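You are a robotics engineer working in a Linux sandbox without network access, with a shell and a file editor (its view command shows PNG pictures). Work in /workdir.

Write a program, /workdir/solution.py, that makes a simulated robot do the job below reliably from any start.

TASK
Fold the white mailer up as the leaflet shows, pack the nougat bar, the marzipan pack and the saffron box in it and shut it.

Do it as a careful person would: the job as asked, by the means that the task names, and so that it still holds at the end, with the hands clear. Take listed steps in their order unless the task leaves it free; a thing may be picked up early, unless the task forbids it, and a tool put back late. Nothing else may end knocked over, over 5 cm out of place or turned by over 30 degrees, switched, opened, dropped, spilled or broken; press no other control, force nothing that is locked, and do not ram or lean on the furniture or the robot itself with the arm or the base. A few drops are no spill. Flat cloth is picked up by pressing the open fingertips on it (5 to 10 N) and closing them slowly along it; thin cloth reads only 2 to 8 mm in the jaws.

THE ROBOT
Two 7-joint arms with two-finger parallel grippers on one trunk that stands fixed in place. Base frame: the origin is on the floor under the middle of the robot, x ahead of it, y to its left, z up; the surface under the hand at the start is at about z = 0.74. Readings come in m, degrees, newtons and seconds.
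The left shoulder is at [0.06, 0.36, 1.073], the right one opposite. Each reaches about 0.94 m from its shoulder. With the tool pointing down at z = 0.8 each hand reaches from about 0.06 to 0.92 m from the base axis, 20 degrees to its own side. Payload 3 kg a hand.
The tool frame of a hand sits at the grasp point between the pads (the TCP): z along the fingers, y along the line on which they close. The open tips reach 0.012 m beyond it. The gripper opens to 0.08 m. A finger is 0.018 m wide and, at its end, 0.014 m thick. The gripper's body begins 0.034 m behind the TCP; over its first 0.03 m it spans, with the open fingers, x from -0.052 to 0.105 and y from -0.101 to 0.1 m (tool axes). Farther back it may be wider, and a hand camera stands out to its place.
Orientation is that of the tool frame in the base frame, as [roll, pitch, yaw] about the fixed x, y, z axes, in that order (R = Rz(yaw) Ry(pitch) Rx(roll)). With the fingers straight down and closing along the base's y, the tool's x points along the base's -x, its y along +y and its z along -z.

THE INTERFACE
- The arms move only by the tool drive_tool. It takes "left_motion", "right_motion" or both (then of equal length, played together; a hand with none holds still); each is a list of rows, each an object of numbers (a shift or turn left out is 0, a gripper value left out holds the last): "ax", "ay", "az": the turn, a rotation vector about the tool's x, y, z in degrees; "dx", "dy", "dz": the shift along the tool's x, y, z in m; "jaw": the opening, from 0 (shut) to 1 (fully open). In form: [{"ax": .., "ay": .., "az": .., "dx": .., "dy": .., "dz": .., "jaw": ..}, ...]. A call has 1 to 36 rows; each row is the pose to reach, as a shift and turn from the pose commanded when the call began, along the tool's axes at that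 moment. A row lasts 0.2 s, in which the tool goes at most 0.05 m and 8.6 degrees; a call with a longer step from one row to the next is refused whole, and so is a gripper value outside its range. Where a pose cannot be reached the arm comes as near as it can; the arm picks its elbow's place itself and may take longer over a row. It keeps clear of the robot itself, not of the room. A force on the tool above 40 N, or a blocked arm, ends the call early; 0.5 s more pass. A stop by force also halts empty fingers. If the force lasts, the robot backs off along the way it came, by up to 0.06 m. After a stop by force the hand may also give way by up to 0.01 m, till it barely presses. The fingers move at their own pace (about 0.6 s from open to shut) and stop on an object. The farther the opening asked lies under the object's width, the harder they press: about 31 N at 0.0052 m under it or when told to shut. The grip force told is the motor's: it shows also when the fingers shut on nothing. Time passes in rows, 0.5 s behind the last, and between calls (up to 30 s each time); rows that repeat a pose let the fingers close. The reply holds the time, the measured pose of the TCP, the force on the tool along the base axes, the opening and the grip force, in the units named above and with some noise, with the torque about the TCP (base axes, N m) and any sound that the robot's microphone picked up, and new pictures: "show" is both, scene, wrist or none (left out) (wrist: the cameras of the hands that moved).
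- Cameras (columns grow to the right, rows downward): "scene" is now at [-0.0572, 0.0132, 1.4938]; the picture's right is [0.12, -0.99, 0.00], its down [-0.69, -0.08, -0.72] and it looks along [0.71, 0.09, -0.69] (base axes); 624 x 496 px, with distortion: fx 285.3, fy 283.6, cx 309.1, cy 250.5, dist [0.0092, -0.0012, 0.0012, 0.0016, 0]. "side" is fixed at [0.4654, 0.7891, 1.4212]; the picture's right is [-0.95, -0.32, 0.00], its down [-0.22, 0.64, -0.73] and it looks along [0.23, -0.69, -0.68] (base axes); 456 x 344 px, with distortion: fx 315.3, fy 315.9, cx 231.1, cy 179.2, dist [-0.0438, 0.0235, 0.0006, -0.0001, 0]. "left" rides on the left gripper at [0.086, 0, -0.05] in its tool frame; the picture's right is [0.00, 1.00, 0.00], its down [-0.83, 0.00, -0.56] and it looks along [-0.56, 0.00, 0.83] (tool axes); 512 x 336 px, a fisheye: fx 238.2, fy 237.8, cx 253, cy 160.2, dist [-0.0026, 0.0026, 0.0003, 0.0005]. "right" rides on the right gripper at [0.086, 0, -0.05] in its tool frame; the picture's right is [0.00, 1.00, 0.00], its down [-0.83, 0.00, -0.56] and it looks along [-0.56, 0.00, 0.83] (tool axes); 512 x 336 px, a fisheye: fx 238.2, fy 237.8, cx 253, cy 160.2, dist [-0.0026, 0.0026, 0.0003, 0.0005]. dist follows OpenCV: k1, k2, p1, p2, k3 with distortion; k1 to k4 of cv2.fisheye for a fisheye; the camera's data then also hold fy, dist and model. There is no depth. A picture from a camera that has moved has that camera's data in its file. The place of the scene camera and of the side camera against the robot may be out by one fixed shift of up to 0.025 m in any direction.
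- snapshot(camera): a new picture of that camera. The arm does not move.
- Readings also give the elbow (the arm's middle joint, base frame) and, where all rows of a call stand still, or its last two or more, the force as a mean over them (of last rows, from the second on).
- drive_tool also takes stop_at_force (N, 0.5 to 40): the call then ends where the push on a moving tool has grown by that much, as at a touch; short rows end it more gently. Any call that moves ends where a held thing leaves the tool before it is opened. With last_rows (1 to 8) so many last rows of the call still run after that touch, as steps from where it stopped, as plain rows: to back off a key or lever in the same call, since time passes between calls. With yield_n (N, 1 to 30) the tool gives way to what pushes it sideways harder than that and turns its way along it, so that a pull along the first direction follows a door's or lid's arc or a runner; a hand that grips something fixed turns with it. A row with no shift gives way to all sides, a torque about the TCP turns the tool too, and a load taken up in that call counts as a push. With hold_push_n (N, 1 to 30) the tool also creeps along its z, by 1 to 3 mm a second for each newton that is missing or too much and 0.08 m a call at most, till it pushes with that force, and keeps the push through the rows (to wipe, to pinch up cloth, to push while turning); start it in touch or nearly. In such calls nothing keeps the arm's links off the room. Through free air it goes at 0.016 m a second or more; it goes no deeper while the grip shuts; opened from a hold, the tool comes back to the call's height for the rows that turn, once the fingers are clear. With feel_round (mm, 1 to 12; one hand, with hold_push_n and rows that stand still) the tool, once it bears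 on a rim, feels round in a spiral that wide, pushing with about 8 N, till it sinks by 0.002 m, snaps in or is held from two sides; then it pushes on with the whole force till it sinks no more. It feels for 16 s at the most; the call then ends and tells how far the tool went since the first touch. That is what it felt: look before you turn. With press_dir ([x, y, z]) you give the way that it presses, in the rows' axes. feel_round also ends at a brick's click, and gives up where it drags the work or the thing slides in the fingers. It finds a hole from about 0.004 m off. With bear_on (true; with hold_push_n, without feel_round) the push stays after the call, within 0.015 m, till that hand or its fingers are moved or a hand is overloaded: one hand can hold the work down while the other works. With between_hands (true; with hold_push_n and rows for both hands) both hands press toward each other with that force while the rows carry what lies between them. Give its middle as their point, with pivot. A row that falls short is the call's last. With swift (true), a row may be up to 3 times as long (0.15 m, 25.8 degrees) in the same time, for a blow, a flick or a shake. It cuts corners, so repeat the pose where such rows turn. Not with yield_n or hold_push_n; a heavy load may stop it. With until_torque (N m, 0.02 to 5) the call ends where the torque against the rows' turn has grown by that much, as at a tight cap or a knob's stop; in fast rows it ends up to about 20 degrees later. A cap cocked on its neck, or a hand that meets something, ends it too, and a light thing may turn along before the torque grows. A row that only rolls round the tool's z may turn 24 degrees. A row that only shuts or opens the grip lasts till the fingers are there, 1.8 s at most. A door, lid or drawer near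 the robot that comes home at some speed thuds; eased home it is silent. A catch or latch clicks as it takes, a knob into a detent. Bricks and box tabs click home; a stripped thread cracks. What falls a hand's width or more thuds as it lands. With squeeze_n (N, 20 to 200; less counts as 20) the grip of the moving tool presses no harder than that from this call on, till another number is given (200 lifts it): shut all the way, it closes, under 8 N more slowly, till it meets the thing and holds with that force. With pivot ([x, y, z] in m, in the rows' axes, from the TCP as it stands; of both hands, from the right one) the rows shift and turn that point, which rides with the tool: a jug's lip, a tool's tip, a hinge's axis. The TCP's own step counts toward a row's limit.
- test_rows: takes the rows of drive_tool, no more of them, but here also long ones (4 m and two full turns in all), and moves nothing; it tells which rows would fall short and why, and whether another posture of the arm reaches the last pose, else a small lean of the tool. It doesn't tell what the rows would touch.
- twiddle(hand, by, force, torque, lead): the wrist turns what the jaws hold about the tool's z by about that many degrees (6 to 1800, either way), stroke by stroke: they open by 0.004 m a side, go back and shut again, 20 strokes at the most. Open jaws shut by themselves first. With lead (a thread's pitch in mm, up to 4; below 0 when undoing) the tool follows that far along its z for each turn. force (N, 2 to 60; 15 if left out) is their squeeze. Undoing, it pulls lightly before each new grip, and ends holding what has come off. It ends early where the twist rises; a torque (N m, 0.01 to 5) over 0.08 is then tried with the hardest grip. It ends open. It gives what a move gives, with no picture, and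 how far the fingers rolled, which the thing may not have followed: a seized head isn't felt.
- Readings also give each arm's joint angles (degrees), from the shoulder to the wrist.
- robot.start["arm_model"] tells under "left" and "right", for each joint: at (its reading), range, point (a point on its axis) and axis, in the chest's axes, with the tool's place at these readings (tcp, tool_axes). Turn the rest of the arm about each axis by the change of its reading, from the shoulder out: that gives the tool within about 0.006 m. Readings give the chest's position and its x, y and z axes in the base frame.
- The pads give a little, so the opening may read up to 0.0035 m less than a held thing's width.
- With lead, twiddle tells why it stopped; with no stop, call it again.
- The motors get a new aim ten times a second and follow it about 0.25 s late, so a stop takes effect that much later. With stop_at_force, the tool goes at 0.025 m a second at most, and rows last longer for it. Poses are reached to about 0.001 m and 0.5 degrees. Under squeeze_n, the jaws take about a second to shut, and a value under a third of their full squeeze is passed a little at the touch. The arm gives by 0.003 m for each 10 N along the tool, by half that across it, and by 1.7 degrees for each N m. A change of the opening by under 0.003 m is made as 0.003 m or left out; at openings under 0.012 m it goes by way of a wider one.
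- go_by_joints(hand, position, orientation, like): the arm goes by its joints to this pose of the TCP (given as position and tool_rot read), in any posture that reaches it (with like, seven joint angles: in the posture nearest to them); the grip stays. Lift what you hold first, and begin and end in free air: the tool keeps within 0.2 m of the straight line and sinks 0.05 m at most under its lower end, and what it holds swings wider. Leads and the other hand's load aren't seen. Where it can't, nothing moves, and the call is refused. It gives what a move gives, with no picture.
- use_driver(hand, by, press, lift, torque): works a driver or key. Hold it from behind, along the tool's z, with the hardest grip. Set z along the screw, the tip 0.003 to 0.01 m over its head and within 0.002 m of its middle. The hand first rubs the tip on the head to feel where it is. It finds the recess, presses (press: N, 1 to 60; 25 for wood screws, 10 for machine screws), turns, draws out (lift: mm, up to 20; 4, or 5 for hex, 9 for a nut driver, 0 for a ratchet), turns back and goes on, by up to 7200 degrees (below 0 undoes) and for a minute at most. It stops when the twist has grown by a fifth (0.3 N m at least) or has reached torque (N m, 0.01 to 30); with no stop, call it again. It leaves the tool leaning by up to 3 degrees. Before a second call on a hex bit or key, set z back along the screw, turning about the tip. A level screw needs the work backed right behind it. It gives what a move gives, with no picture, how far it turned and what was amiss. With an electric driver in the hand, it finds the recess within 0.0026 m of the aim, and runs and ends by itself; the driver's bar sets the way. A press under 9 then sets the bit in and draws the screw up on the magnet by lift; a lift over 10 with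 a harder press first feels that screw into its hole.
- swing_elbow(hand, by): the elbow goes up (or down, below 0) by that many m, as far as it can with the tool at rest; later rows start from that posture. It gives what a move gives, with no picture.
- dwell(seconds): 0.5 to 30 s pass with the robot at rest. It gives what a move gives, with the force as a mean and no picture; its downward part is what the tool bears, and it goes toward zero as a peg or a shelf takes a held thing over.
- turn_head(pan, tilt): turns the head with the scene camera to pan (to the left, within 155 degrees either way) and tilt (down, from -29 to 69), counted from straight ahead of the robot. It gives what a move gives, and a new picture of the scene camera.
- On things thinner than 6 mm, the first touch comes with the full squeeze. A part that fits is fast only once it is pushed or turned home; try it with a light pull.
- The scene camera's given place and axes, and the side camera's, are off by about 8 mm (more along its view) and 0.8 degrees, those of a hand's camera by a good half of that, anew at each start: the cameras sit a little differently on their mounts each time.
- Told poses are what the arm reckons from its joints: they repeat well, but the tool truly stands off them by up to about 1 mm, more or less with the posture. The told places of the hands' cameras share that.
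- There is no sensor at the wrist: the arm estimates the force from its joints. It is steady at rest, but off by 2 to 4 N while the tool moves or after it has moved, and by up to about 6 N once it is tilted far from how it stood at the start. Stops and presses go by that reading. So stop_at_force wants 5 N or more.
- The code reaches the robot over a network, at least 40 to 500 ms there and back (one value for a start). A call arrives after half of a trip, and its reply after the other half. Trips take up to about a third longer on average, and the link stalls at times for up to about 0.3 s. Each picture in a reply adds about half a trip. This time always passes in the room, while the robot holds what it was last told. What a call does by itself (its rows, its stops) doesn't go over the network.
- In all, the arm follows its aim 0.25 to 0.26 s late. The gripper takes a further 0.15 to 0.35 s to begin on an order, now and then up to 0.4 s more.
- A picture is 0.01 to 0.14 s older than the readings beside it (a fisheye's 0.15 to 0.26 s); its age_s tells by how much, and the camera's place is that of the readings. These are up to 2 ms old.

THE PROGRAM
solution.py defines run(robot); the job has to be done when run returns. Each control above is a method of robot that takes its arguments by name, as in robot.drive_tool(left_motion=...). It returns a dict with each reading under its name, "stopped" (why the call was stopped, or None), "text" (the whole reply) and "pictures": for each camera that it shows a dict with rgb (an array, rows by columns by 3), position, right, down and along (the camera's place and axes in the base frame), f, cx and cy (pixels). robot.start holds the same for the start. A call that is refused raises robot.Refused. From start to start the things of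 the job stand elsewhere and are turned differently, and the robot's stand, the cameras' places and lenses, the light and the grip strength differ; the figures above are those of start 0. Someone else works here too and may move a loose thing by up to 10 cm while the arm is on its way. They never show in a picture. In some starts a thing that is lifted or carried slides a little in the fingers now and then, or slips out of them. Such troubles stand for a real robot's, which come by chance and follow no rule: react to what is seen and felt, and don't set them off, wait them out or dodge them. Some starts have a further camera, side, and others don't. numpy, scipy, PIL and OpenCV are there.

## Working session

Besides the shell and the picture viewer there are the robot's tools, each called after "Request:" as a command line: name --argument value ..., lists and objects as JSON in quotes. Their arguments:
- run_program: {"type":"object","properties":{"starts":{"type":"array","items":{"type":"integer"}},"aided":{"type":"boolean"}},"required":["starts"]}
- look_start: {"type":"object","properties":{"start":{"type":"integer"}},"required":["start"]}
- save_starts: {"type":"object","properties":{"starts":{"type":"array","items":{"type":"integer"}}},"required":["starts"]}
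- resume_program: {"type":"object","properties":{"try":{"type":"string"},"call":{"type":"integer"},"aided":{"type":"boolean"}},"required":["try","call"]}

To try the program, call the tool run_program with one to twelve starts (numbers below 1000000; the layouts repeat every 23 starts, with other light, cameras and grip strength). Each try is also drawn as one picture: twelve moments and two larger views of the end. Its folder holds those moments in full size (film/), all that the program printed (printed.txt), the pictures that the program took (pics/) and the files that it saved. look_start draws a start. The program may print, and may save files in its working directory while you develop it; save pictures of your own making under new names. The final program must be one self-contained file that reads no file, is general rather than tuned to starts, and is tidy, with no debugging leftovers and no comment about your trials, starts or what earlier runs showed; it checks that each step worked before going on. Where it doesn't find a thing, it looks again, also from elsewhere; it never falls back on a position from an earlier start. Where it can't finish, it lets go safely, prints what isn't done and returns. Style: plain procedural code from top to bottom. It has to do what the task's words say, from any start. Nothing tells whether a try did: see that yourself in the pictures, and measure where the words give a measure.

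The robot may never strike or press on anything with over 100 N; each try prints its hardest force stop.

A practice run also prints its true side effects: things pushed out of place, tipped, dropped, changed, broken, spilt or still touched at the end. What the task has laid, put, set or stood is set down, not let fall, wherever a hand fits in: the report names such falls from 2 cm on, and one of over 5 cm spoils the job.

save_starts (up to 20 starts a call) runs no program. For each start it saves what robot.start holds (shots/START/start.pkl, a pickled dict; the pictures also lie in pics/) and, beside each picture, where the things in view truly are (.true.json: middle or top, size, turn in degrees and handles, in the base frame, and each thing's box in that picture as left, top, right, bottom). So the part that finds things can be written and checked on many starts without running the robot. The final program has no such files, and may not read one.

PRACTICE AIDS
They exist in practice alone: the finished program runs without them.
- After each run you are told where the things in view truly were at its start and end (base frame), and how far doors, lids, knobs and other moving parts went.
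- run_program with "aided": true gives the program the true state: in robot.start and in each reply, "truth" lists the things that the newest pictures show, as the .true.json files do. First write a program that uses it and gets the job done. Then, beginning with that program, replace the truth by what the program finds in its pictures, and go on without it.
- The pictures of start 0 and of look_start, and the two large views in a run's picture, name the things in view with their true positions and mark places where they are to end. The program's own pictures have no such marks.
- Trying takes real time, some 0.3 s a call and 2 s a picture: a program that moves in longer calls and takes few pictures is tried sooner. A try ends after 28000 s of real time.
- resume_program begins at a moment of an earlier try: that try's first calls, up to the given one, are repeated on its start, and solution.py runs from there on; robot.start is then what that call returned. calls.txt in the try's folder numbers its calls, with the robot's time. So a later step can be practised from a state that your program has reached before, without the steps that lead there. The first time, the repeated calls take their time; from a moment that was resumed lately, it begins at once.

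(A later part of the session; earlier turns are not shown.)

```bash
cd /workdir && cat see.py plan.py
```

```text
# ---------------------------------------------------------------- pictures

def picture(camera, data=None):
    """A hand camera's pose, lens and colours. tint holds log(R/G) and log(G/B), counted from the table's wood."""
    data = data or S['robot'].snapshot(camera=camera)['pictures'][camera]
    pose = shift(np.array(data['position']) * 1000)
    pose[:3, :3] = np.array([data['right'], data['down'], data['along']]).T
    logs = np.log(cv2.GaussianBlur(data['rgb'].astype(np.float32), (0, 0), 0.8) + 6)
    rows, columns = np.indices(logs.shape[:2])
    across, down = np.abs(columns - data['cx']), rows - data['cy']
    own_hand = (down > 125 - across ** 2 / 1100) | (down > 52) & (across < 60 + opening(camera) * 1.2 + (down - 52) * 0.6)
    logs[own_hand | (np.hypot(across, down) > 245)] = np.nan
    view = dict(data, camera=camera, pose=pose, tint=logs[..., :2] - logs[..., 1:],
                other_hand=measured('left' if camera == 'right' else 'right'))
    if camera not in S['wood']:
        tints = sample(view, 'tint', GRID[50:140, 70:270]).reshape(-1, 2)
        S['wood'][camera] = np.median(tints[np.abs(tints.sum(1) - 0.75) < 0.25], axis=0)
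    view['tint'] -= S['wood'][camera]
    view['card'] = np.clip(-view['tint'].sum(2) / 0.5, -0.1, 1)
    return view


def lens_pose(view, mounts=None):
    return view['pose'] @ (mounts or S['mounts']).get(view['camera'], np.eye(4))


def project(view, points, mounts=None):
    x, y, z = np.moveaxis(apply(inv(lens_pose(view, mounts)), points), -1, 0)
    k, off = view['dist'], np.hypot(x, y) + 1e-9
    r = np.arctan2(off, z)
    r = r * (1 + k[0] * r ** 2 + k[1] * r ** 4 + k[2] * r ** 6 + k[3] * r ** 8)
    return np.stack([view['cx'] + view['f'] * r * x / off, view['cy'] + view['fy'] * r * y / off], -1)


def lookup(image, pixels):
    if image.ndim == 3:
        return np.stack([lookup(image[..., k], pixels) for k in range(image.shape[2])], -1)
    return ndimage.map_coordinates(image, [pixels[..., 1], pixels[..., 0]], order=1, cval=np.nan)


def sample(view, layer, points):
    return lookup(view[layer], project(view, points))


def colour_seen(views, points, tint, within):
    """In how many of the views the points have that colour."""
    return sum(np.linalg.norm(sample(view, 'tint', points) - tint, axis=-1) < within for view in views)


def best_match(evidence, outlines, yaws, cell, rim):
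    """Score, cell and yaw at which the outlines best cover high evidence and are ringed by low."""
    half = int((np.linalg.norm(np.vstack(outlines), axis=1).max() + rim) / cell) + 2
    best = (-np.inf,)
    for yaw in yaws:
        inside = np.zeros((2 * half + 1,) * 2, np.uint8)
        for outline in outlines:
            corners = np.array(outline) @ turn(Z, yaw)[:2, :2].T / cell + half
            cv2.fillPoly(inside, [np.round(corners[:, ::-1] * 16).astype(np.int32)], 1, shift=4)
        ring = (cv2.distanceTransform(1 - inside, cv2.DIST_L2, 3) * cell <= rim) & (inside == 0)
        scores = cv2.filter2D(evidence.astype(np.float32), -1, inside / inside.sum() - ring / ring.sum(),
                              borderType=cv2.BORDER_CONSTANT)
        index = np.unravel_index(scores.argmax(), scores.shape)
        best = max(best, (scores[index], index, yaw))
    return best


# ---------------------------------------------------------------- finding the mailer

def panel_map():
    """The number of the panel at each mm of the flat blank, from (-300, -300) on."""
    labels = np.full((600, 600), -1, np.int16)
    for k, panel in enumerate(PANELS.values()):
        cv2.fillPoly(labels, [np.round((np.array(panel[3])[:, ::-1] + 300) * 16).astype(np.int32)], k, shift=4)
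    return labels


def edge_table():
    """Points along all outlines: panel number, place, outward direction, and whether the edge is a cut."""
    table = []
    for k, (name, (_, _, _, outline)) in enumerate(PANELS.items()):
        hinges = [PANELS[other] for other in PANELS if name in (other, PANELS[other][0])]
        corners = np.array(outline, float)
        for a, b in zip(corners, np.roll(corners, -1, 0)):
            length = np.linalg.norm(b - a)
            out = np.array([b[1] - a[1], a[0] - b[0]]) / length
            cut = not any(abs(out @ axis[:2]) < 1e-6 and abs(out @ (a - hinge)) < 0.1 for _, hinge, axis, _ in hinges)
            table += [(k, *(a + (b - a) * t / length), *out, cut) for t in np.arange(4, length - 3, 6)]
    table = np.array(table)
    return table[:, 0].astype(int), table[:, 1:3], table[:, 3:5], table[:, 5] > 0


GLARE = 0.4  # pixels by which bright card spreads in a picture
FOLD_BULGE = 0.8
FIRM = (0, 90)  # a crease that is set to just one of these angles is taken as known
PANEL_MAP = panel_map()
EDGE_PANEL, EDGE_PLACE, EDGE_OUT, EDGE_CUT = edge_table()


def stacked_frames(box, angles):
    return np.array(list(panel_frames(box, angles).values()))


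def on_edges(frames, chosen, face, out=0.0):
    """Where the chosen edge points are, on the given faces and so far outside their outlines."""
    flat = np.c_[EDGE_PLACE[chosen] + out * EDGE_OUT[chosen], face, np.ones(len(chosen))]
    return np.einsum('nij,nj->ni', frames[EDGE_PANEL[chosen], :3], flat)


def meets_card(frames, eye, points, reach):
    """Whether the rays from the eye through the points meet a panel, within reach times their length."""
    met = np.zeros(len(points), bool)
    for k, back in enumerate(inv(frames)):
        start = apply(back, eye)
        rays = apply(back, points) - start
        t = (CARD / 2 - start[2]) / (rays[:, 2] + 1e-9)
        i, j = np.clip(start[:2] + t[:, None] * rays[:, :2] + 300.5, 0, 599).astype(int).T
        met |= (PANEL_MAP[i, j] == k) & (t > 0) & (t < reach)
    return met


HAND_BALLS = np.array([(0, -25, -25, 25), (0, 25, -25, 25), (0, -68, -75, 45), (0, 0, -75, 50), (0, 68, -75, 45),
                       (85, 0, -65, 35), (0, 0, -150, 60), (0, 0, -230, 65)])


def meets_hand(pose, eye, points):
    """Whether the rays from the eye through the points meet the hand that is at this pose."""
    balls = apply(pose, HAND_BALLS[:, :3]) - eye
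    along = np.maximum(unit(points - eye) @ balls.T, 0)
    return ((balls ** 2).sum(1) - along ** 2 < HAND_BALLS[:, 3] ** 2).any(1)


def on_table(layer, eye, points):
    """A map's values where the rays from the eye through the points meet the table."""
    drop = np.maximum(eye[2] - points[..., 2:], 1)
    ground = eye + (points - eye) * (eye[2] - TABLE) / drop
    return lookup(S[layer], (ground - GRID[0, 0])[..., 1::-1] / CELL)


def visible_edges(view, frames):
    """The edge points at which this view should show card against wood or against a brown cut face."""
    eye = lens_pose(view)[:3, 3]
    chosen = np.arange(len(EDGE_PANEL))
    sight = (inv(frames) @ np.r_[eye, 1])[EDGE_PANEL, :3] - np.c_[EDGE_PLACE, np.full(len(chosen), CARD / 2)]
    face = CARD * np.where(EDGE_CUT, sight[:, 2] > 0, 0.5)
    places = [on_edges(frames, chosen, face, out) for out in (-3, 0, 3)]
    pixels = [project(view, points) for points in places]
    cut_width = EDGE_CUT * (sight[:, :2] * EDGE_OUT).sum(1) / (sight ** 2).sum(1) * CARD * view['f']
    good = ((np.linalg.norm(pixels[1] - pixels[0], axis=1) > 0.6) & np.isfinite(lookup(view['card'], pixels[1]))
            & (np.abs(sight[:, 2]) > 0.15 * np.linalg.norm(sight, axis=1)) & ~meets_hand(view['other_hand'], eye, places[1])
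            & ~meets_card(frames, eye, places[0], 0.995) & ~meets_card(frames, eye, places[2], 0.995)
            & ((cut_width > 2) | ~meets_card(frames, eye, places[2], np.inf) & (on_table('to_bare', eye, places[2]) > 0)))
    return chosen[good], face[good]


def edge_steps(view, frames, span):
    """Near each visible edge point, where the card ends in the picture and how clearly."""
    chosen, face = visible_edges(view, frames)
    points = on_edges(frames, chosen, face)
    outward = on_edges(frames, chosen, face, 1) - points
    along = np.cross(outward, frames[EDGE_PANEL[chosen], :3, 2])
    pixels = project(view, points)
    normal = (project(view, points + along) - pixels)[:, ::-1] * (1, -1)
    normal *= (np.sign((normal * (project(view, points + outward) - pixels)).sum(1)) / np.linalg.norm(normal, axis=1))[:, None]
    offsets = np.arange(-span - 2, span + 2.1, 0.5)
    profile = lookup(view['card'], pixels[:, None] + offsets[:, None] * normal[:, None])
    drop = np.nan_to_num(sum(profile[:, k:k - 8] - profile[:, 8 - k:len(offsets) - k] for k in (0, 1, 2)) / 3)
    peak = (drop * (1 - 0.4 * (offsets[4:-4] / span) ** 2)).argmax(1)
    weights = np.maximum(drop - 0.6 * drop[np.arange(len(peak)), peak, None], 0)
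    weights *= np.abs(np.arange(drop.shape[1]) - peak[:, None]) <= 4
    found = (weights @ offsets[4:-4]) / (weights.sum(1) + 1e-9)
    found -= GLARE + ~EDGE_CUT[chosen] * FOLD_BULGE * view['f'] / np.linalg.norm(points - lens_pose(view)[:3, 3], axis=1)
    return chosen, face, normal, pixels + found[:, None] * normal, drop[np.arange(len(peak)), peak] > 0.14


def fit_mailer(views, calibrate=False):
    """Fit the box's pose and its creases (and the cameras' mounts) to the edges. Gives the share that fits."""
    box, angles = S['box'], dict(S['angles'])
    spread = [30, 30, 0.3, 0.3, 0.3, 15] + [0.01 if calibrate else 1.2 if angles[name] in FIRM else 6 for name in PANELS]
    spread = np.array(spread + [5, 5, 5, 0.6, 0.6, 0.6] * 2 * calibrate)

    def model(values):
        mounts = {hand: from_rotvec(v[3:], v[:3]) for hand, v in zip(HANDS.values(), values[6 + len(PANELS):].reshape(-1, 6))}
        return (box @ from_rotvec(values[3:6], values[:3]),
                {name: angles[name] + change for name, change in zip(PANELS, values[6:])}, mounts or S['mounts'])

    def misses(values):
        pose, folds, mounts = model(values)
        frames = stacked_frames(pose, folds)
        return np.concatenate([((project(view, on_edges(frames, chosen, face), mounts) - found) * normal).sum(1)
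                               for view, (chosen, face, normal, found, _) in zip(views, steps)])

    values = np.zeros(len(spread))
    for span in (14, 10, 7, 5, 4, 3, 3):
        frames = stacked_frames(S['box'], S['angles'])
        steps = [edge_steps(view, frames, span) for view in views]
        clear = np.concatenate([step[4] for step in steps])
        miss = misses(values)
        slopes = np.array([(misses(values + 0.01 * nudge) - miss) / 0.01 for nudge in np.eye(len(values))]).T
        change = np.zeros(len(values))
        for _ in range(6):
            weights = 0.2 * clear / (1 + ((miss + slopes @ change) / (span / 4)) ** 2) ** 2
            stiffness = slopes.T * weights @ slopes + np.diag(spread ** -2.0)
            change = -np.linalg.solve(stiffness, slopes.T @ (weights * miss) + values / spread ** 2)
        values += change
        S['box'], S['angles'], S['mounts'] = model(values)
    fits = clear & (np.abs(misses(values)) < 2)
    panels = EDGE_PANEL[np.concatenate([step[0] for step in steps])]
    S['shown'] = {name: (fits[panels == k].sum(), (panels == k).sum()) for k, name in enumerate(PANELS)}
    S['doubt'] = np.sqrt(np.diag(inv(stiffness)))
    return fits.sum() / max(len(fits), 60)


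def find_flat_blank(views):
    wood = colour_seen(views, GRID, (0, 0), 0.11) > 0
    evidence = np.where(wood, -1, colour_seen(views, GRID, (-0.2, -0.33), 0.13) > 0)
    score, index, yaw = best_match(evidence, [panel[3] for panel in PANELS.values()], range(-180, 180, 3), CELL, 25)
    S['box'] = level(GRID[index], yaw)
    return score


def contrast(view, frames, gap, changes=np.eye(4)[None]):
    """For each change of place, how much more like card it looks just inside the edges than just outside."""
    chosen, face = visible_edges(view, frames)
    keep = slice(None, None, 1 + len(changes) * len(chosen) // 600000)
    inside, outside = [sample(view, 'card', (on_edges(frames, chosen[keep], face[keep], out) @ changes[:, :3, :3].swapaxes(1, 2)
                                             + changes[:, None, :3, 3])) for out in (-gap, gap)]
    return np.nan_to_num(np.minimum(inside - outside, 0.45) - 0.15 - 3 * np.maximum(0.25 - inside, 0)).sum(1) * keep.step


def search_place(views, reach, turns):
    """Move the model to the best place within reach."""
    steps = np.arange(-reach, reach + 1, 10 if reach > 50 else 4)
    changes = S['box'] @ np.array([shift(u, v) @ turn(Z, yaw) for u in steps for v in steps
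                                   for yaw in range(-turns, turns + 1, 3)]) @ inv(S['box'])
    frames = stacked_frames(S['box'], S['angles'])
    scores = sum(contrast(view, frames, steps[1] - steps[0], changes) for view in views)
    offsets = np.linalg.norm(changes[:, :3] @ S['box'][:, 3] - S['box'][:3, 3], axis=1)
    S['box'] = changes[np.argmax(scores * (1 - 0.2 * offsets / reach))] @ S['box']


def search_crease(views, name, low, high):
    angles = np.arange(low + 0.5, high + 1, 3)
    scores = [sum(contrast(view, stacked_frames(S['box'], S['angles'] | {name: angle}), 4)[0] for view in views)
              for angle in angles]
    S['angles'][name] = float(angles[np.argmax(scores - np.abs(angles - S['angles'][name]) / 30)])


def look(*hands, ranges=None):
    """Update the model from the hands' cameras; ranges gives the creases whose angles are in doubt."""
    views = [picture(hand) for hand in hands]
    box, angles, ranges = S['box'], S['angles'], ranges or {}
    held = any(1.2 < opening(hand) < 12 for hand in HANDS.values())
    best = (0.5, box, angles)
    for reach, turns, handicap in ((4, 0, 0), (24, 6, 0.05), (120, 30, 0.15))[:3 - held]:
        S['box'], S['angles'] = box, dict(angles)
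        search_place(views, reach, turns)
        if ranges:
            fit_mailer(views)
            S['angles'] = angles | {name: S['angles'][name] for name in angles if name in ranges or name == 'floor'}
        for name, (low, high) in ranges.items():
            search_crease(views, name, low, high)
        share = fit_mailer(views) - handicap
        if share > best[0]:
            firm = {name: angle for name, angle in angles.items() if angle in FIRM and name not in ranges}
            best = (share, level(S['box'][:2, 3], heading(S['box'])), S['angles'] | firm)
        if share > 0.78:
            break
    share, S['box'], S['angles'] = best
    return share > 0.5

# ---------------------------------------------------------------- room to work

def distance_map(blocked):
    """Distance from each cell to the blocked ones; below 0 inside them."""
    return CELL * (ndimage.distance_transform_edt(~blocked) - ndimage.distance_transform_edt(blocked))


def largest(mask):
    labels, _ = ndimage.label(ndimage.binary_opening(mask, iterations=2))
    return labels == np.bincount(labels[labels > 0], minlength=2)[1:].argmax() + 1


def map_table(views):
    """Sort the table into free wood, the low tray, and everything else, which counts as tall."""
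    i, j = np.moveaxis(np.clip(apply(inv(S['box']), GRID)[..., :2] + 300, 0, 599).astype(int), -1, 0)
    blank = ndimage.binary_dilation(PANEL_MAP[i, j] >= 0, iterations=3)
    votes = colour_seen(views, GRID, (0, 0), 0.11)
    sure = largest((votes > 0.7 * colour_seen(views, GRID, (0, 0), np.inf)) | blank)
    rows, columns = [np.flatnonzero(count > 0.35 * count.max()) for count in (sure.sum(1), sure.sum(0))]
    wood = (votes > 0) & largest((votes > 0) | blank)
    top = np.zeros_like(wood)
    top[rows[0]:, columns[0]:columns[-1] + 1] = True
    green = top & ~wood & (colour_seen(views, GRID, TRAY, 0.07) > 0)
    tray = np.zeros(wood.shape, np.uint8)
    patch = np.argwhere(largest(ndimage.binary_closing(green, iterations=3)))
    if len(patch):
        cv2.fillConvexPoly(tray, cv2.boxPoints(cv2.minAreaRect(patch[:, ::-1])).round().astype(np.int32), 1)
    other = top & ~wood & ~blank & ~ndimage.binary_dilation(tray, iterations=3)
    tall = ndimage.binary_opening(other, iterations=3)
    S['to_tall'], S['to_any'], S['to_edge'] = distance_map(tall), distance_map(tall | (tray > 0)), distance_map(~top)
    S['to_bare'], S['tray'] = np.minimum(S['to_any'], S['to_edge']), GRID[tray > 0]


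def least(name, places, points):
    """For each place of the box, the least value of a distance map under its points."""
    points = np.unique(np.round(np.reshape(points, (-1, 3))[:, :2] / 8) * 8, axis=0)
    cells = (places[:, :2, :2] @ points.T + places[:, :2, 3:] - GRID[0, 0, :2, None]) / CELL + 0.5
    i, j = [np.clip(cells[:, k].astype(int), 0, GRID.shape[k] - 1) for k in (0, 1)]
    return S[name][i, j].min(1, initial=999)


def lack(value, wanted, scale):
    return (np.maximum(wanted - value, 0) / scale) ** 2


def posture(hand, poses):
    """With the elbow up: points along the arm, the wrist's distance from the shoulder, and its three joints."""
    shoulder, axis = SHOULDERS[hand], poses[..., :3, 2]
    hub = poses[..., :3, 3] - 222 * axis
    wrist = hub
    for _ in range(4):
        span = np.linalg.norm(wrist - shoulder, axis=-1, keepdims=True)
        line = (wrist - shoulder) / span
        across = unit(np.cross(Z, line))
        droop = np.degrees(np.arccos(np.clip((span ** 2 + 392.8 ** 2 - 326.6 ** 2) / (2 * span * 392.8), -1, 1))) + 12.1
        forearm = cos(droop) * line + sin(droop) * np.cross(across, line)
        hinge = unit(np.cross(forearm, axis))
        wrist = hub - 88 * np.cross(axis, hinge)
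    twist = np.arctan2((np.cross(across, hinge) * forearm).sum(-1), (across * hinge).sum(-1))
    roll = np.arctan2((poses[..., :3, 0] * hinge).sum(-1), (poses[..., :3, 1] * hinge).sum(-1))
    bend = np.arccos((forearm * axis).sum(-1))
    roll = np.degrees(roll) * -np.sign(shoulder[1])
    points = np.stack([wrist, hub, hub + 100 * axis] + [wrist - back * forearm for back in (70, 140, 210)], -2)
    return points, span[..., 0], np.degrees(twist), np.degrees(bend), (roll + 225) % 360 - 225


def strain(hand, poses):
    """0 for poses that the arm reaches at ease; about 1 where it gets tight."""
    points, span, twist, bend, roll = posture(hand, poses)
    wrist = points[..., 0, :]
    far_shoulder = np.linalg.norm(wrist - SHOULDERS[hand] * (1, -1, 1), axis=-1)
    return (lack(-span, -670, 35) + lack(-span, -700, 3) + lack(span, 350, 30) + lack(-np.abs(twist), -95, 20) + lack(bend, 25, 10)
            + lack(-bend, -150, 15) + lack(-np.abs(roll + 45), -145, 20) + lack(wrist[..., 0], 250, 30)
            + lack(far_shoulder, 320, 30))


def arm_gaps(places, scene):
    """For each place of the box, how near the arms come to each other."""
    left, right = [posture(hand, places[:, None] @ np.array(scene[hand]))[0] for hand in HANDS.values()]
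    return np.linalg.norm(left[:, :, None, :, None] - right[:, None, :, None], axis=-1).min((1, 2, 3, 4))


HAND_POINTS = np.array([(0, y, 0) for y in (-40, 0, 40)] + [(105, 0, -46), (105, 0, -85)]
                       + [(x, y, z) for x in (-31, 31) for y in (-100, -50, 0, 50, 100) for z in (-46, -112)]
                       + [(60 * cos(a), 60 * sin(a), z) for a in range(0, 360, 45) for z in (-170, -260)])


def shape(angles, pose=np.eye(4)):
    chosen = np.arange(len(EDGE_PANEL))
    return on_edges(stacked_frames(pose, angles), chosen, np.full(len(chosen), CARD / 2))


def trouble_at(places, scenes, card, resting, proven=None):
    """How bad each place of the box is for the card's points and the hands' poses; resting points need the table.

    A scene holds poses that the hands take at the same time. Only the strain beyond that at a proven place counts.
    """
    points = np.vstack([card] + [apply(T, HAND_POINTS) for scene in scenes for poses in scene.values() for T in poses])
    low = least('to_any', places, points[points[:, 2] < 34])
    high = np.min([least('to_tall', places, points[(points[:, 2] > z) & (points[:, 2] < z + 100)]) + 0.2 * max(z, 0)
                   for z in (-10, 90, 190)], axis=0)
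    cost = (lack(low, 25, 15) + lack(low, 10, 3) + lack(high, 40, 20) + lack(high, 15, 4)
            + lack(least('to_edge', places, [(u, v, 0) for u, v in resting]), 20, 8))
    for scene in scenes:
        for hand, poses in scene.items():
            borne = 0 if proven is None else strain(hand, proven @ np.array(poses))
            cost += np.maximum(strain(hand, places[:, None] @ np.array(poses)) - borne, 0).max(1)
        if len(scene) == 2:
            gaps = arm_gaps(places, scene)
            cost += lack(gaps, 175, 20) + lack(gaps, 150, 4)
    return cost


def best_place(liked, yaws, *needs, reach=180):
    """The place nearest to the liked one (x, y, yaw) that meets the needs."""
    steps = np.arange(-reach, reach + 1, 12)
    changes = np.array([(x, y, yaw - liked[2]) for x in steps for y in steps for yaw in yaws])
    places = np.array([level((0, 0), yaw) for yaw in yaws] * len(steps) ** 2)
    places[:, :2, 3] = changes[:, :2] + liked[:2]
    proven = level(liked, liked[2]) if len(yaws) > 1 else None
    cost = np.concatenate([trouble_at(part, *needs, proven) for part in np.array_split(places, len(yaws))])
    return places[np.argmin(cost + ((changes / (90, 120, 30)) ** 2).sum(1))]
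```

```bash
cd /workdir && cat steps.py
```

```text
# ---------------------------------------------------------------- surveying

def survey():
    """Find the flat blank from three sides with each hand, which also calibrates their cameras, and map the table."""
    for aside in (0, 90, -90):
        S.update(mounts={}, angles=dict(FLAT), to_bare=np.ones(GRID.shape[:2]))
        views = []
        for x, y, camera, lean in ((500, 0, 180, 0), (600, 40, 100, 15), (650, -20, 15, 0)):
            swing({'left': tool((x, aside + 360 + y, TABLE + 290), camera, lean, camera),
                   'right': tool((x, aside - 100 - y, TABLE + 290), -camera, lean, -camera)}, jaw={'left': 0, 'right': 0})
            views += [picture('left'), picture('right')]
        if find_flat_blank(views) > 1.1 and fit_mailer(views, calibrate=True) > 0.8:
            S['box'], S['angles'] = level(S['box'][:2, 3], heading(S['box'])), dict(FLAT)
            map_table(views + [picture(hand, S['robot'].start['pictures'][hand]) for hand in HANDS.values()])
            return
    raise Trouble('the flat mailer was not found')


def locate(*hands, ranges=None):
    """Look at the box from where the hands are; failing that, with the first of them from above."""
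    if look(*hands, ranges=ranges):
        return
    hand = hands[0]
    start = S[hand]
    for u, v in ((0, 0), (60, -60), (-60, -60)):
        swing({hand: tool(apply(S['box'], (u, v, 260)) + 70 * start[:3, 0] * (1, 1, 0), heading(start))}, 260)
        if look(hand, ranges=ranges):
            return swing({hand: start}, 260)
    raise Trouble('the mailer is not where it should be')


def take_hold(hand, hold):
    """Grasp a wall; hold is the hand's pose while the box stands level."""
    for _ in range(3):
        rocked = crease('floor', S['angles']['floor']) @ hold
        swing({hand: S['box'] @ rocked @ shift(0, 0, -60)}, 125, jaw={hand: 34})
        if not work({hand: rocked}, stop_at_force=12):
            grip(hand, 0, squeeze_n=200)
            if 1.2 < opening(hand) < 12:
                return
        let_go(hand, 100)
        locate(hand, ranges={'floor': (0, 27)})
    raise Trouble('a wall could not be grasped')


def slide(hand, goal):
    """Slide the box by the wall that the hand holds, round what stands in the way."""
    S['place'] = goal
    for _ in range(5):
        hold, start = local(hand), S['box']
        if apart(start, goal) < 25:
            return
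        angle = (heading(goal) - heading(start) + 120) % 360 - 120
        count = int(max(abs(angle) / 15, np.linalg.norm(goal[:2, 3] - start[:2, 3]) / 60)) + 1
        way = []
        for t in np.arange(1, count) / count:
            yaw = heading(start) + t * angle
            way.append(best_place((*(start[:2, 3] * (1 - t) + goal[:2, 3] * t), yaw), [yaw], [{hand: [hold]}],
                                  shape(S['angles']), [(0, 0)], reach=96))
        move({hand: [above(place, 2) @ hold for place in [start] + way + [goal]] + [goal @ hold]}, step=25, twist=6, watch=True)
        reached = S[hand] @ inv(hold)
        S['box'] = level(reached[:2, 3], heading(reached))
        if opening(hand) < 1.2:
            let_go(hand, 100)
            locate(hand, ranges={'floor': (0, 27), 'front': (40, 92)})
            take_hold(hand, crease('front', S['angles']['front'] - 90) @ hold)
            work({hand: hold}, step=5)
            S['angles'].update(floor=0, front=89)
    raise Trouble('the mailer could not be moved')


# ---------------------------------------------------------------- the front wall

def pinch(u, skew=0, camera=0, v=-98.5):
    """A hand that pinches the front wall from its free edge, in flat coordinates."""
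    return shift(u, v, CARD / 2) @ turn(Z, skew) @ tool((0, 0, 0), camera, 90, -90)


def front_hold(grasp, angle=90, roll=0, lift=0):
    """The hand on the raised front wall; the box may be rolled onto a side crease."""
    return shift(0, 0, lift) @ turn(Y, roll, (np.sign(roll) * 98.2, 0, 0)) @ crease('front', angle) @ grasp


def front_grasp():
    """Where the right hand has the upright front wall now."""
    return inv(front_hold(np.eye(4))) @ local('right')


def at_edge(side, u, v, z, lean=2.9, width=60, depth=0):
    """The pad of the outer finger is at the blank's front edge."""
    return tool((u, v, z), 90 - 90 * side, lean, -90, (0, side * width / 2, -depth))


def on_lid(u, lean, toward, v=170):
    """Shut fingers on the lid. A hand that leans far has its camera on top."""
    return tool((u, v, 3), toward + 180 * (lean > 20), lean, toward)


def plan_scoop():
    """How far to push the blank back first, which hand takes its edge and where, and how the other holds the lid."""
    pushes = np.arange(0, 121, 30)
    places = np.array([S['box'] @ shift(0, push) for push in pushes])
    to_push = (pushes > 0) * (1 + trouble_at(places, [], shape({}), [(0, 0)])) + pushes / 100
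    options = []
    for side, u, lean, toward in product(HANDS, (-70, -40, 40, 70), (18, 35), (0, 25, 50, 90)):
        holder = on_lid(np.clip(u, -40, 40), lean, 90 + side * toward)
        holding = {HANDS[-side]: [holder]}
        scooping = {HANDS[side]: [at_edge(side, u, -150, 0), at_edge(side, u, -135, 9.5, 30, 80), at_edge(side, u, -78, 104),
                                  at_edge(side, u, -51, 138, 38, 0, 20), front_hold(pinch(u, 0, 90 - 90 * side), 55)]}
        gaps = arm_gaps(places, holding | scooping)
        costs = (trouble_at(places, [holding, scooping], np.zeros((1, 3)), [(u, -135), (u, 170)])
                 + lack(gaps, 190, 50) + lack(gaps, 110, 4) + to_push)
        options.append((costs.min() + (side < 0) + (abs(u) + lean) / 300, pushes[costs.argmin()], side, u, holder))
    return min(options, key=lambda option: option[0])[1:]


def push_blank(side, distance):
    """Push the flat blank toward its lid, with the finger's pad beside the notch."""
    hand = HANDS[side]
    work({hand: [at_edge(side, 17, -131, 60), at_edge(side, 17, -131, 8)]})
    work({hand: at_edge(side, 17, -131, 1.3)}, step=4)
    work({hand: at_edge(side, 17, distance - 123.5, 1.3)}, step=6)
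    work({hand: at_edge(side, 17, distance - 130, 1.3)}, step=4)
    work({hand: at_edge(side, 17, distance - 133, 120)})
    S['box'] = S['box'] @ shift(0, distance)


def scoop(side, u, holder):
    """With the lid held down, lift the front edge by the pad, then go under it and pinch it."""
    def edge(*values):
        return at_edge(side, u, *values)

    def arc(angle, push=7.5):
        radius = 180 - push - 2 * (angle / 37) ** 2
        return edge(56.5 - radius * cos(angle), radius * sin(angle))

    hand, other = HANDS[side], HANDS[-side]
    if arm_gaps(S['box'][None], {hand: [arc(38)], other: [holder]})[0] < 230:
        elbow_out(other)
    work({hand: edge(-133, 10), other: above(holder, 37)})
    work({hand: [edge(-133, -0.3), edge(-121.5, -0.3)], other: above(holder, 9)}, step=3.5)
    bear_on(other, 16)
    work({hand: [edge(-121.5, -2.5), edge(-116, -2.5)]}, step=1.5)
    work({hand: [arc(angle) for angle in np.r_[np.arange(-0.3, 10, 0.7), np.arange(11, 39, 1.3)]]})
    work({hand: [arc(38, -12), edge(-150, 90)]})
    work({hand: edge(-135, 40, 30, 80)}, jaw={hand: 80})
    work({hand: edge(-135, 9.5, 30, 80)}, step=10)
    work({hand: edge(-106, 9.5, 30, 80)}, stop_at_force=6)
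    work({hand: edge(-51, 138, 38, 0, 20)}, step=8)
    grip(hand, 0, squeeze_n=40)
    lift_off(other, 110)
    park(other)
    travel(other, S[other])
    return holds_card(hand)


def take_blank():
    """Pick up the front wall, and by it bring the blank to where there is room."""
    for _ in range(6):
        push, side, u, holder = plan_scoop()
        hand, other, expected = HANDS[side], HANDS[-side], S['box']
        swing({other: expected @ above(holder, 170), hand: expected @ at_edge(side, u, -133, 130)}, jaw={other: 0, hand: 60})
        if not look(hand, other):
            survey()
        elif np.linalg.norm(S['box'][:2, 3] - expected[:2, 3]) > 15:
            continue
        elif push:
            push_blank(side, push)
        elif scoop(side, u, holder):
            grasp = pinch(u, 0, 90 - 90 * side)
            work({hand: front_hold(grasp, 55, lift=15)}, step=15)
            work({hand: [front_hold(grasp, angle, lift=-1) for angle in range(55, 91, 5)]}, step=5)
            S['angles'].update(floor=3, front=86, back=10)
            slide(hand, first_place())
            return let_go(hand, 90)
        else:
            lift_off(hand, 60)
    raise Trouble('the front wall could not be picked up')


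def on_front(v, z):
    """The lower edge of the outer finger's pad."""
    return tool((40, v, z), 0, contact=(0, 17, 0))


def fold_front():
    """Press the front wall far over, so that it springs back to upright, and pinch it near its right end."""
    S['angles'].update(floor=8, front=50, back=9)
    over_front = tool((60, -90, 130), 0)
    swing({'left': S['box'] @ above(LID_HOLD, 150), 'right': S['box'] @ over_front}, jaw={'left': 0, 'right': 46})
    locate('right', 'left', ranges={'front': (35, 70)})
    work({'left': above(LID_HOLD, 37)})
    work({'left': above(LID_HOLD, 9)}, step=10)
    bear_on('left', 24)
    way = [on_front(v, z) for v, z in ((-72, 60), (-39, 56), (-12, 55))]
    for height in (22, 19, 16, 14):
        edge = apply(panel_frames(np.eye(4), S['angles'])['front'], (0, -123.5, 0))[1]
        work({'right': [on_front(edge - 15, 100), on_front(edge - 15, 62)]}, step=15)
        work({'right': way}, jaw={'right': 34}, step=8)
        if work({'right': [on_front(-3, height)] * 3}, step=2, stop_at_force=35):
            bear_on('left', 24)
        deepest = measured('right')
        work({'right': way[::-1] + [on_front(-72, 95)]}, step=8)
        work({'right': over_front})
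        S['angles'].update({'floor': 5, 'front': 86, 'back': 5, ('front ear', -1): -15, ('front ear', 1): -15})
        locate('right')
        _, v, z = apply(inv(S['box']) @ deepest, (0, 17, 0))
        if np.degrees(np.arctan2(z - CARD / 2, -56.5 - v)) > 151.3:
            break
    else:
        raise Trouble('the front wall does not fold')
    S['angles'].update(floor=5, front=89)
    take_hold('right', front_hold(CORNER[1], 89))
    lift_off('left', 110)
    work({'right': front_hold(CORNER[1], lift=-1)}, step=5)
    S['angles'].update(floor=0, front=89, back=4)


LID_HOLD = on_lid(30, 18, 90, 195)
CORNER = {1: pinch(68, 15), -1: pinch(-62, -22, 180, -100)}


# ---------------------------------------------------------------- the back wall

def under_wing(out, z):
    return tool((-105 - 0.707 * out, 191.5 + 0.707 * out, z), -135, 30, 135, (0, 40, 0))


def left_wing_hold(pitch, back, lid):
    return (turn(X, pitch, (0, -56.5, 1.5)) @ crease('back', back) @ crease('lid', lid) @ shift(-105, 193, 1.5)
            @ tool((0, 0, 0), -135, 90, 135))


BACK_FOLD = [(22, 18, 3), (0, 60, -10), (0, 105, -55), (0, 135, -88), (0, 70, -43)]
OPEN_BACK = {'front': 90, 'back': 52, 'lid': -38}


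def first_place():
    scenes = [{'right': [on_front(-3, 22)], 'left': [LID_HOLD]},
              {'right': [front_hold(CORNER[1])], 'left': [under_wing(55, 11)] + [left_wing_hold(*stage) for stage in BACK_FOLD]}]
    return best_place((570, 80, -20), range(-60, 41, 10), scenes, shape({'front': 90}), [(0, -40), (40, 0), (20, 170)])


def fold_back():
    """Pinch the lid's left wing and fold the back wall over with it."""
    if apart(S['box'], S['place']) > 50:
        park('left')
        slide('right', S['place'])
    for _ in range(3):
        swing({'left': S['box'] @ under_wing(55, 110)}, jaw={'left': 80})
        look('left', 'right')
        grasp = front_grasp()
        work({'left': under_wing(55, 25), 'right': front_hold(grasp, 85, roll=10)})
        work({'left': [under_wing(55, 11), under_wing(22, 11)]}, step=6)
        work({'right': front_hold(grasp, 85)}, twist=4)
        work({'left': left_wing_hold(*BACK_FOLD[0])}, step=10, twist=4)
        grip('left', 0, squeeze_n=40)
        if holds_card('left'):
            work({'left': [left_wing_hold(*stage) for stage in route(BACK_FOLD, 5)]}, step=15, twist=5)
        folded = holds_card('left')
        let_go('left', 130)
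        work({'right': front_hold(grasp)})
        if folded:
            return S['angles'].update(OPEN_BACK)
    raise Trouble('the back wall could not be folded by the wing')


# ---------------------------------------------------------------- the left side

def left_pad(out, v, z, camera, lean=0):
    """The inner face of the open outer finger; camera is 0 outward and 90 toward the front."""
    return tool((-out, v, z), 180 + camera, lean, 180, (0, 40, 0))


def left_tips(out, v, z=34, lean=0, camera=0):
    return tool((-out, v, z), 180 + camera, lean, 90)


LEFT_BACK_EAR = [left_pad(*point) for point in (
    (175, 108, 29, 45, 18), (136, 104, 29, 45, 18), (134, 68, 30, 45, 15), (124, 42, 32, 55, 8), (108, 28, 32, 75, 3),
    (92, 26, 32, 90), (70, 33, 32, 90))]
LEFT_FRONT_EAR = [left_tips(*point) for point in (
    (128, -106, 34, 12), (135, -80, 34, 8), (133, -45, 34, 4), (112, -28), (88, -22), (68, -26))]


def second_place():
    scenes = [{'right': [front_hold(CORNER[1])], 'left': LEFT_BACK_EAR[::2] + LEFT_FRONT_EAR[::2]}]
    return best_place((620, 90, -75), range(-105, -44, 10), scenes, shape(OPEN_BACK), [(-110, -30), (-110, 30), (20, 0)])


def ears_in(hand, side):
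    ears = [('front ear', side), ('back ear', side)]
    S['angles'].update(dict.fromkeys(ears, 80))
    locate(hand, ranges=dict.fromkeys(ears, (-24, 90)))
    return min(S['angles'][ear] for ear in ears) > 40


def fold_left_ears():
    slide('right', second_place())
    for _ in range(3):
        swing({'left': S['box'] @ left_pad(185, 108, 150, 45, 18)}, 150, jaw={'left': 80})
        look('left', 'right')
        work({'left': left_pad(175, 108, 45, 45, 18)})
        work({'left': LEFT_BACK_EAR}, step=8, twist=6)
        work({'left': [left_pad(120, 20, 32, 90), left_pad(125, 10, 90, 90)]}, step=12)
        grip('left', 0)
        work({'left': [left_tips(135, -50, 100, 6, 50), left_tips(128, -106, 90, 12)]})
        work({'left': LEFT_FRONT_EAR}, step=8)
        work({'left': [left_tips(70, -18), left_tips(70, -15, 90)]}, step=10)
        work({'left': left_tips(130, 0, 170)})
        if ears_in('left', -1):
            return park('left')
    raise Trouble('the left ears do not stay in')


def prebend_left():
    """Roll the box onto its left wall, which then stays far enough up for a finger to go under it."""
    slide('right', third_place())
    look('left', 'right')
    work({'right': [front_hold(front_grasp(), roll=-angle) for angle in route([0, 60, 0], 5)]})
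    S['angles']['outer', -1] = 20


FLAP_GRASP = shift(45, 268, 1.5) @ tool((0, 0, 0), 170, 90, 80)
FLAP_FOLD = [(89, -14, 3), (89, -50, 10), (89, -105, 58), (89, -112, 108), (89, -55, 55)]


def flap_hold(back, lid, flap=0, grasp=FLAP_GRASP):
    return crease('back', back) @ crease('lid', lid) @ crease('flap', flap) @ grasp


def under_flap(out, below, angles):
    place = apply(panel_frames(np.eye(4), angles)['flap'], (45 + 0.17 * out, 268 + out, 0))
    return tool(place - below * Z, 170, 30, 80, (0, 40, 0))


def under_side(side, angle, lean=20, extra=0):
    return tool((side * (98.2 + 138 * cos(angle) + extra), -5, 1.5 + 138 * sin(angle)), 270, lean, 90 - 90 * side,
                (0, side * 14, -18))


def astride_side(side, z, lean=0, out=95):
    return tool((side * out, -5, z), 270, lean, 90 - 90 * side)


def third_place():
    scenes = [{'right': [front_hold(CORNER[1]), under_side(-1, 17, extra=25), under_side(-1, 55)],
               'left': [under_flap(65, 20, OPEN_BACK), flap_hold(72, -27)]},
              {'right': [astride_side(-1, 25)], 'left': [flap_hold(*stage) for stage in FLAP_FOLD]},
              {'right': [front_hold(CORNER[1], roll=-angle) for angle in (30, 60)]}]
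    return best_place((565, 30, -15), range(-35, 46, 10), scenes, shape(OPEN_BACK), [(-118, 0), (60, 0)])


def take_flap():
    """Pinch the flap, so that the lid steers the back wall. The right hand keeps the box in its place."""
    box = S['box']
    for _ in range(3):
        swing({'left': box @ under_flap(65, -90, OPEN_BACK)}, 220, jaw={'left': 80})
        look('left', 'right', ranges={'lid': (-55, -20)})
        S['box'] = box
        work({'left': [under_flap(65, 20, S['angles']), under_flap(3, 20, S['angles'])]}, step=15)
        work({'left': flap_hold(72, -27)}, step=10, twist=4)
        grip('left', 0, squeeze_n=200)
        if holds_card('left'):
            return S['angles'].update(back=72, lid=-27)
        let_go('left', 70)
    raise Trouble('the flap could not be grasped')


def raise_side(hand, side, start):
    work({hand: [under_side(side, angle) for angle in np.linspace(start, 55, 8)]
          + [under_side(side, angle, 15) for angle in np.linspace(60, 90, 6)]}, step=10)


def roll_in(hand, side):
    """Sweep the inner wall over the ears with the inner finger, and squeeze and press it until its tabs click."""
    def over(out, z, lean=15):
        return tool((side * out, -5, z), 270, lean, 90 - 90 * side, (0, side * 36, 0))

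    S['clicks'] = 0
    work({hand: over(107, 118)}, jaw={hand: 58})
    work({hand: [over(95 + 50 * cos(angle), 71 + 50 * sin(angle)) for angle in range(105, 181, 15)]}, step=10)
    work({hand: [over(54, 50, 8), over(56, 29, 0)]}, step=8)
    work({hand: astride_side(side, 29, out=92)}, jaw={hand: 30}, step=2, squeeze_n=200)
    for depth in (15, 14, 12, 11, 11, 11):
        work({hand: [astride_side(side, 29)] * 3}, jaw={hand: 8.5})
        if opening(hand) > 11:
            work({hand: [astride_side(side, 30, 7), astride_side(side, 29)]}, twist=2)
        if opening(hand) < 11:
            work({hand: astride_side(side, depth)}, step=1.5, stop_at_force=34)
            if S['clicks']:
                S['angles'].update({(name, side): 90 for name in ('front ear', 'back ear', 'outer', 'top', 'inner')})
                work({hand: astride_side(side, 28)}, jaw={hand: 25})
                work({hand: astride_side(side, 24)}, step=1.5)
                return grip(hand, 0)
        work({hand: astride_side(side, 29)}, jaw={hand: 24})
    raise Trouble('the tabs of the %s wall did not click in' % HANDS[side])


def leave_side(hand):
    """Let go of a side wall, pressing its tabs fully home on the way."""
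    grip(hand, 24)
    bear_on(hand, 22)
    back_off(hand, 110)


def close_left_side():
    """The left hand holds the back wall upright by the flap while the right one rolls the side in."""
    prebend_left()
    take_flap()
    let_go('right', 50)
    swing({'right': S['box'] @ above(under_side(-1, 17, extra=25), 80)}, jaw={'right': 0})
    overhangs = least('to_edge', S['box'][None], [(-195, -5, 0)])[0] < 0
    start = -4 if overhangs else 14
    grasp = inv(flap_hold(72, -27, 0, np.eye(4))) @ local('left')
    work({'right': [under_side(-1, start, extra=25), under_side(-1, start)]}, step=10)
    raise_side('right', -1, start)
    work({'left': [flap_hold(*stage, 0, grasp) for stage in legs((72, -27), (92, -12), 3)]}, step=10)
    roll_in('right', -1)
    S['box'] = S['box'] @ shift(0, -8)  # the hand at the flap pushes the box ahead a little
    S['angles'].update(front=90, back=90, lid=-13)
    look('right', 'left')
    fold_flap()


def fold_flap():
    grasp = inv(flap_hold(*FLAP_FOLD[0], np.eye(4))) @ local('left')
    work({'left': [flap_hold(*stage, grasp) for stage in route(FLAP_FOLD, 5)]}, step=15, twist=5)
    if not holds_card('left'):
        raise Trouble('the flap slipped from the fingers')
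    let_go('left', 70)
    S['angles'].update(lid=-55, flap=52)
    look('left', ranges={'lid': (-80, -20)})
    park('left')


# ---------------------------------------------------------------- the right side

def right_tips(u, v, z=42, lean=10, forward=0):
    return shift(u, v, z) @ turn(X, forward) @ tool((0, 0, 0), 270, lean, 0)


RIGHT_BACK_EAR = [right_tips(*point) for point in (
    (195, 76, 44, 20, 12), (137, 74, 44, 20, 12), (136, 45, 42, 15, 8), (124, 26, 42, 10, 3), (102, 16), (80, 18), (68, 32), (68, 43))]
RIGHT_FRONT_EAR = [right_tips(*point) for point in (
    (135, -95), (140, -60), (134, -40), (122, -25), (102, -16), (80, -18), (68, -32), (68, -43))]


def fourth_place():
    scenes = [{'right': [astride_side(-1, 24), front_hold(CORNER[-1], roll=-10)]},
              {'right': [front_hold(CORNER[-1])],
               'left': RIGHT_BACK_EAR[::3] + RIGHT_FRONT_EAR[::3] + [under_side(1, 21, extra=25), under_side(1, 55), astride_side(1, 24)]}]
    return best_place((580, 150, 100), range(70, 141, 10), scenes, shape(S['angles']), [(-98, 0), (95, 0)])


def fold_right_ears():
    slide('right', fourth_place())
    leave_side('right')
    locate('right', ranges={'lid': (-80, -20)})
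    take_hold('right', front_hold(CORNER[-1], 88))
    slide('right', S['place'])
    travel('left', S['box'] @ right_tips(200, 0, 200, 20))
    grip('left', 0)
    look('left')
    for _ in range(3):
        work({'left': [right_tips(200, 76, 130, 20, 12), RIGHT_BACK_EAR[0]]})
        work({'left': RIGHT_BACK_EAR}, step=8)
        work({'left': [right_tips(68, 15), right_tips(68, 0, 85), right_tips(135, -95, 85)]}, step=15)
        work({'left': RIGHT_FRONT_EAR}, step=8)
        work({'left': [right_tips(68, -15), right_tips(68, -10, 100), right_tips(170, -10, 150)]}, step=15)
        if ears_in('left', 1):
            return
    raise Trouble('the right ears do not stay in')


def close_right_side():
    grasp = front_grasp()
    work({'left': above(under_side(1, 21, extra=25), 80)})
    work({'right': front_hold(grasp, roll=-10)}, twist=3)
    work({'left': [under_side(1, 21, extra=25), under_side(1, 21)]}, step=10)
    work({'right': front_hold(grasp)}, twist=3)
    raise_side('left', 1, 21)
    roll_in('left', 1)
    let_go('right', 60)
    move({'right': shift(0, -150, 60) @ S['right']})
    park('right')
```

```bash
cd /workdir && cat g1.py && ls runs/107*41*/ && grep -n good runs/107*41*/log.txt | cut -c1-200 && python3 t5.py close.py 104 105 107
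```

```text
from v2 import *
ims=[]
for n in sys.argv[2:]:
    f=glob.glob('runs/%s*/look_%02d_*'%(sys.argv[1],int(n)))[0]; P,V=load(f); ims.append(cv2.resize(V[-1]['rgb'][...,::-1],None,fx=1.3,fy=1.3))
ims+=[0*ims[0]]*(len(ims)%2); cv2.imwrite('m.png',np.vstack([np.hstack(ims[k:k+2]) for k in range(0,len(ims),2)]))
calls.txt
film
film.png
log.txt
look_01_survey.pkl
look_02_take_blank.pkl
look_03_fold_front.pkl
look_04_fold_front.pkl
look_05_fold_front.pkl
look_06_fold_back.pkl
look_07_fold_left_ears.pkl
look_08_ears_in.pkl
look_09_prebend_left.pkl
look_10_prebend_left.pkl
look_11_take_flap.pkl
look_12_close_left_side.pkl
look_13_fold_flap.pkl
look_14_fold_right_ears.pkl
look_15_fold_right_ears.pkl
look_16_ears_in.pkl
look_17_pack_goods.pkl
look_18_marz.pkl
look_19_marz.pkl
look_20_marz.pkl
look_21_marz.pkl
look_22_marz.pkl
look_23_marz.pkl
look_24_marz.pkl
look_25_marz.pkl
look_26_marz.pkl
look_27_marz.pkl
look_28_marz.pkl
look_29_marz.pkl
look_30_marz.pkl
look_31_marz.pkl
look_32_marz.pkl
look_33_marz.pkl
look_34_marz.pkl
mark_close_left_side.pkl
mark_close_right_side.pkl
mark_fold_back.pkl
mark_fold_front.pkl
mark_fold_left_ears.pkl
mark_fold_right_ears.pkl
mark_pack_goods.pkl
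mark_take_blank.pkl
moves.txt
pics
printed.txt
solution.py
24:177 pack_goods ok 96/99 was [-1 -1] -0 err [-0.1  1.8] -0.0   FW=89 L=-54 rT=93(-3) rI=87(+3) 
25:181 good marzipan pack 0.60 [ 593 -225  755] (array([-2.4, -1.6]), -2)
26:183 good marzipan pack 0.83 [ 593 -225  755] (array([-2.6, -0. ]), -2)
27:189 good marzipan pack 0.53 [ 623 -233  755] (array([-27.4,  20.7]), -88)
28:191 good marzipan pack 0.61 [ 623 -233  755] (array([28.1, 21.8]), -86)
29:193 good marzipan pack 0.60 [ 623 -233  755] (array([27.7, 20.3]), -88)
30:199 good marzipan pack 0.55 [ 623 -233  755] (array([-26.4,  20.4]), -89)
31:201 good marzipan pack 0.61 [ 623 -233  755] (array([27.1, 22. ]), -88)
32:203 good marzipan pack 0.58 [ 623 -233  755] (array([27.3, 18.9]), -88)
33:209 good marzipan pack 0.54 [ 623 -233  755] (array([-26.4,  20.4]), -89)
34:211 good marzipan pack 0.59 [ 623 -233  755] (array([27.8, 20.8]), -88)
35:213 good marzipan pack 0.60 [ 623 -233  755] (array([27.7, 20.3]), -88)
36:219 good marzipan pack 0.52 [ 623 -233  755] (array([-27.4,  20.7]), -89)
37:221 good marzipan pack 0.63 [ 623 -233  755] (array([28.1, 21.8]), -86)
38:223 good marzipan pack 0.59 [ 623 -233  755] (array([27.9, 21.3]), -88)
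39:229 good marzipan pack 0.53 [ 623 -233  755] (array([-27.4,  20.7]), -89)
40:231 good marzipan pack 0.58 [ 623 -233  755] (array([28.2, 20.2]), -86)
41:233 good marzipan pack 0.59 [ 623 -233  755] (array([27.3, 20.9]), -86)
42:237 TROUBLE in pack_goods the marzipan pack could not be packed
104_start33/look_22_saff.pkl 220 [11. -1. 88.] [0. 0.]
105_start56/look_23_saff.pkl 220 [11. -2. 88.] [0. 0.]
107_start41/look_20_marz.pkl 220 [-27.  21. -88.] [0. 0.]
107_start41/look_21_marz.pkl 60 [ 28.  22. -86.] [0. 0.]
107_start41/look_22_marz.pkl 60 [ 28.  20. -88.] [0. 0.]
107_start41/look_23_marz.pkl 220 [-26.  20. -89.] [0. 0.]
107_start41/look_24_marz.pkl 60 [ 27.  22. -88.] [0. 0.]
107_start41/look_25_marz.pkl 60 [ 27.  19. -88.] [0. 0.]
107_start41/look_26_marz.pkl 220 [-26.  20. -89.] [0. 0.]
107_start41/look_27_marz.pkl 60 [ 28.  21. -88.] [0. 0.]
107_start41/look_28_marz.pkl 60 [ 28.  20. -88.] [0. 0.]
107_start41/look_29_marz.pkl 220 [-27.  21. -89.] [0. 0.]
107_start41/look_30_marz.pkl 60 [ 28.  22. -86.] [0. 0.]
107_start41/look_31_marz.pkl 60 [ 28.  21. -88.] [0. 0.]
107_start41/look_32_marz.pkl 220 [-27.  21. -89.] [0. 0.]
107_start41/look_33_marz.pkl 60 [ 28.  20. -86.] [0. 0.]
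107_start41/look_34_marz.pkl 60 [ 27.  21. -86.] [0. 0.]
107_start44/look_22_saff.pkl 220 [-10.   5. -90.] [0. 0.]
('mar', 220) 17 mean [ -8.2   5.8 -26.1] median abs [3.2 2.  3.5] 90% [27.4 20.7 89. ]
('mar', 60) 22 mean [ 12.5   9.5 -39.5] median abs [2.4 1.8 1.8] 90% [28.  21.7 87.5]
('saf', 220) 11 mean [1.1 0.2 7.8] median abs [1.  1.2 4.5] 90% [11.3  2.1 88. ]
('saf', 60) 14 mean [0.3 0.1 0.3] median abs [0.8 0.9 2. ] 90% [1.7 1.5 3.2]
('nou', 220) 11 mean [ 0.3 -0.1 -0.4] median abs [0.4 1.1 1. ] 90% [2.1 2.6 2. ]
('nou', 60) 10 mean [ 0.3 -0.4 -0.2] median abs [0.6 0.7 0.8] 90% [2.4 1.3 1.5]
```

```bash
cd /workdir && python3 g1.py 107_start41 19 20 21 22
```

```text
(no output)
```

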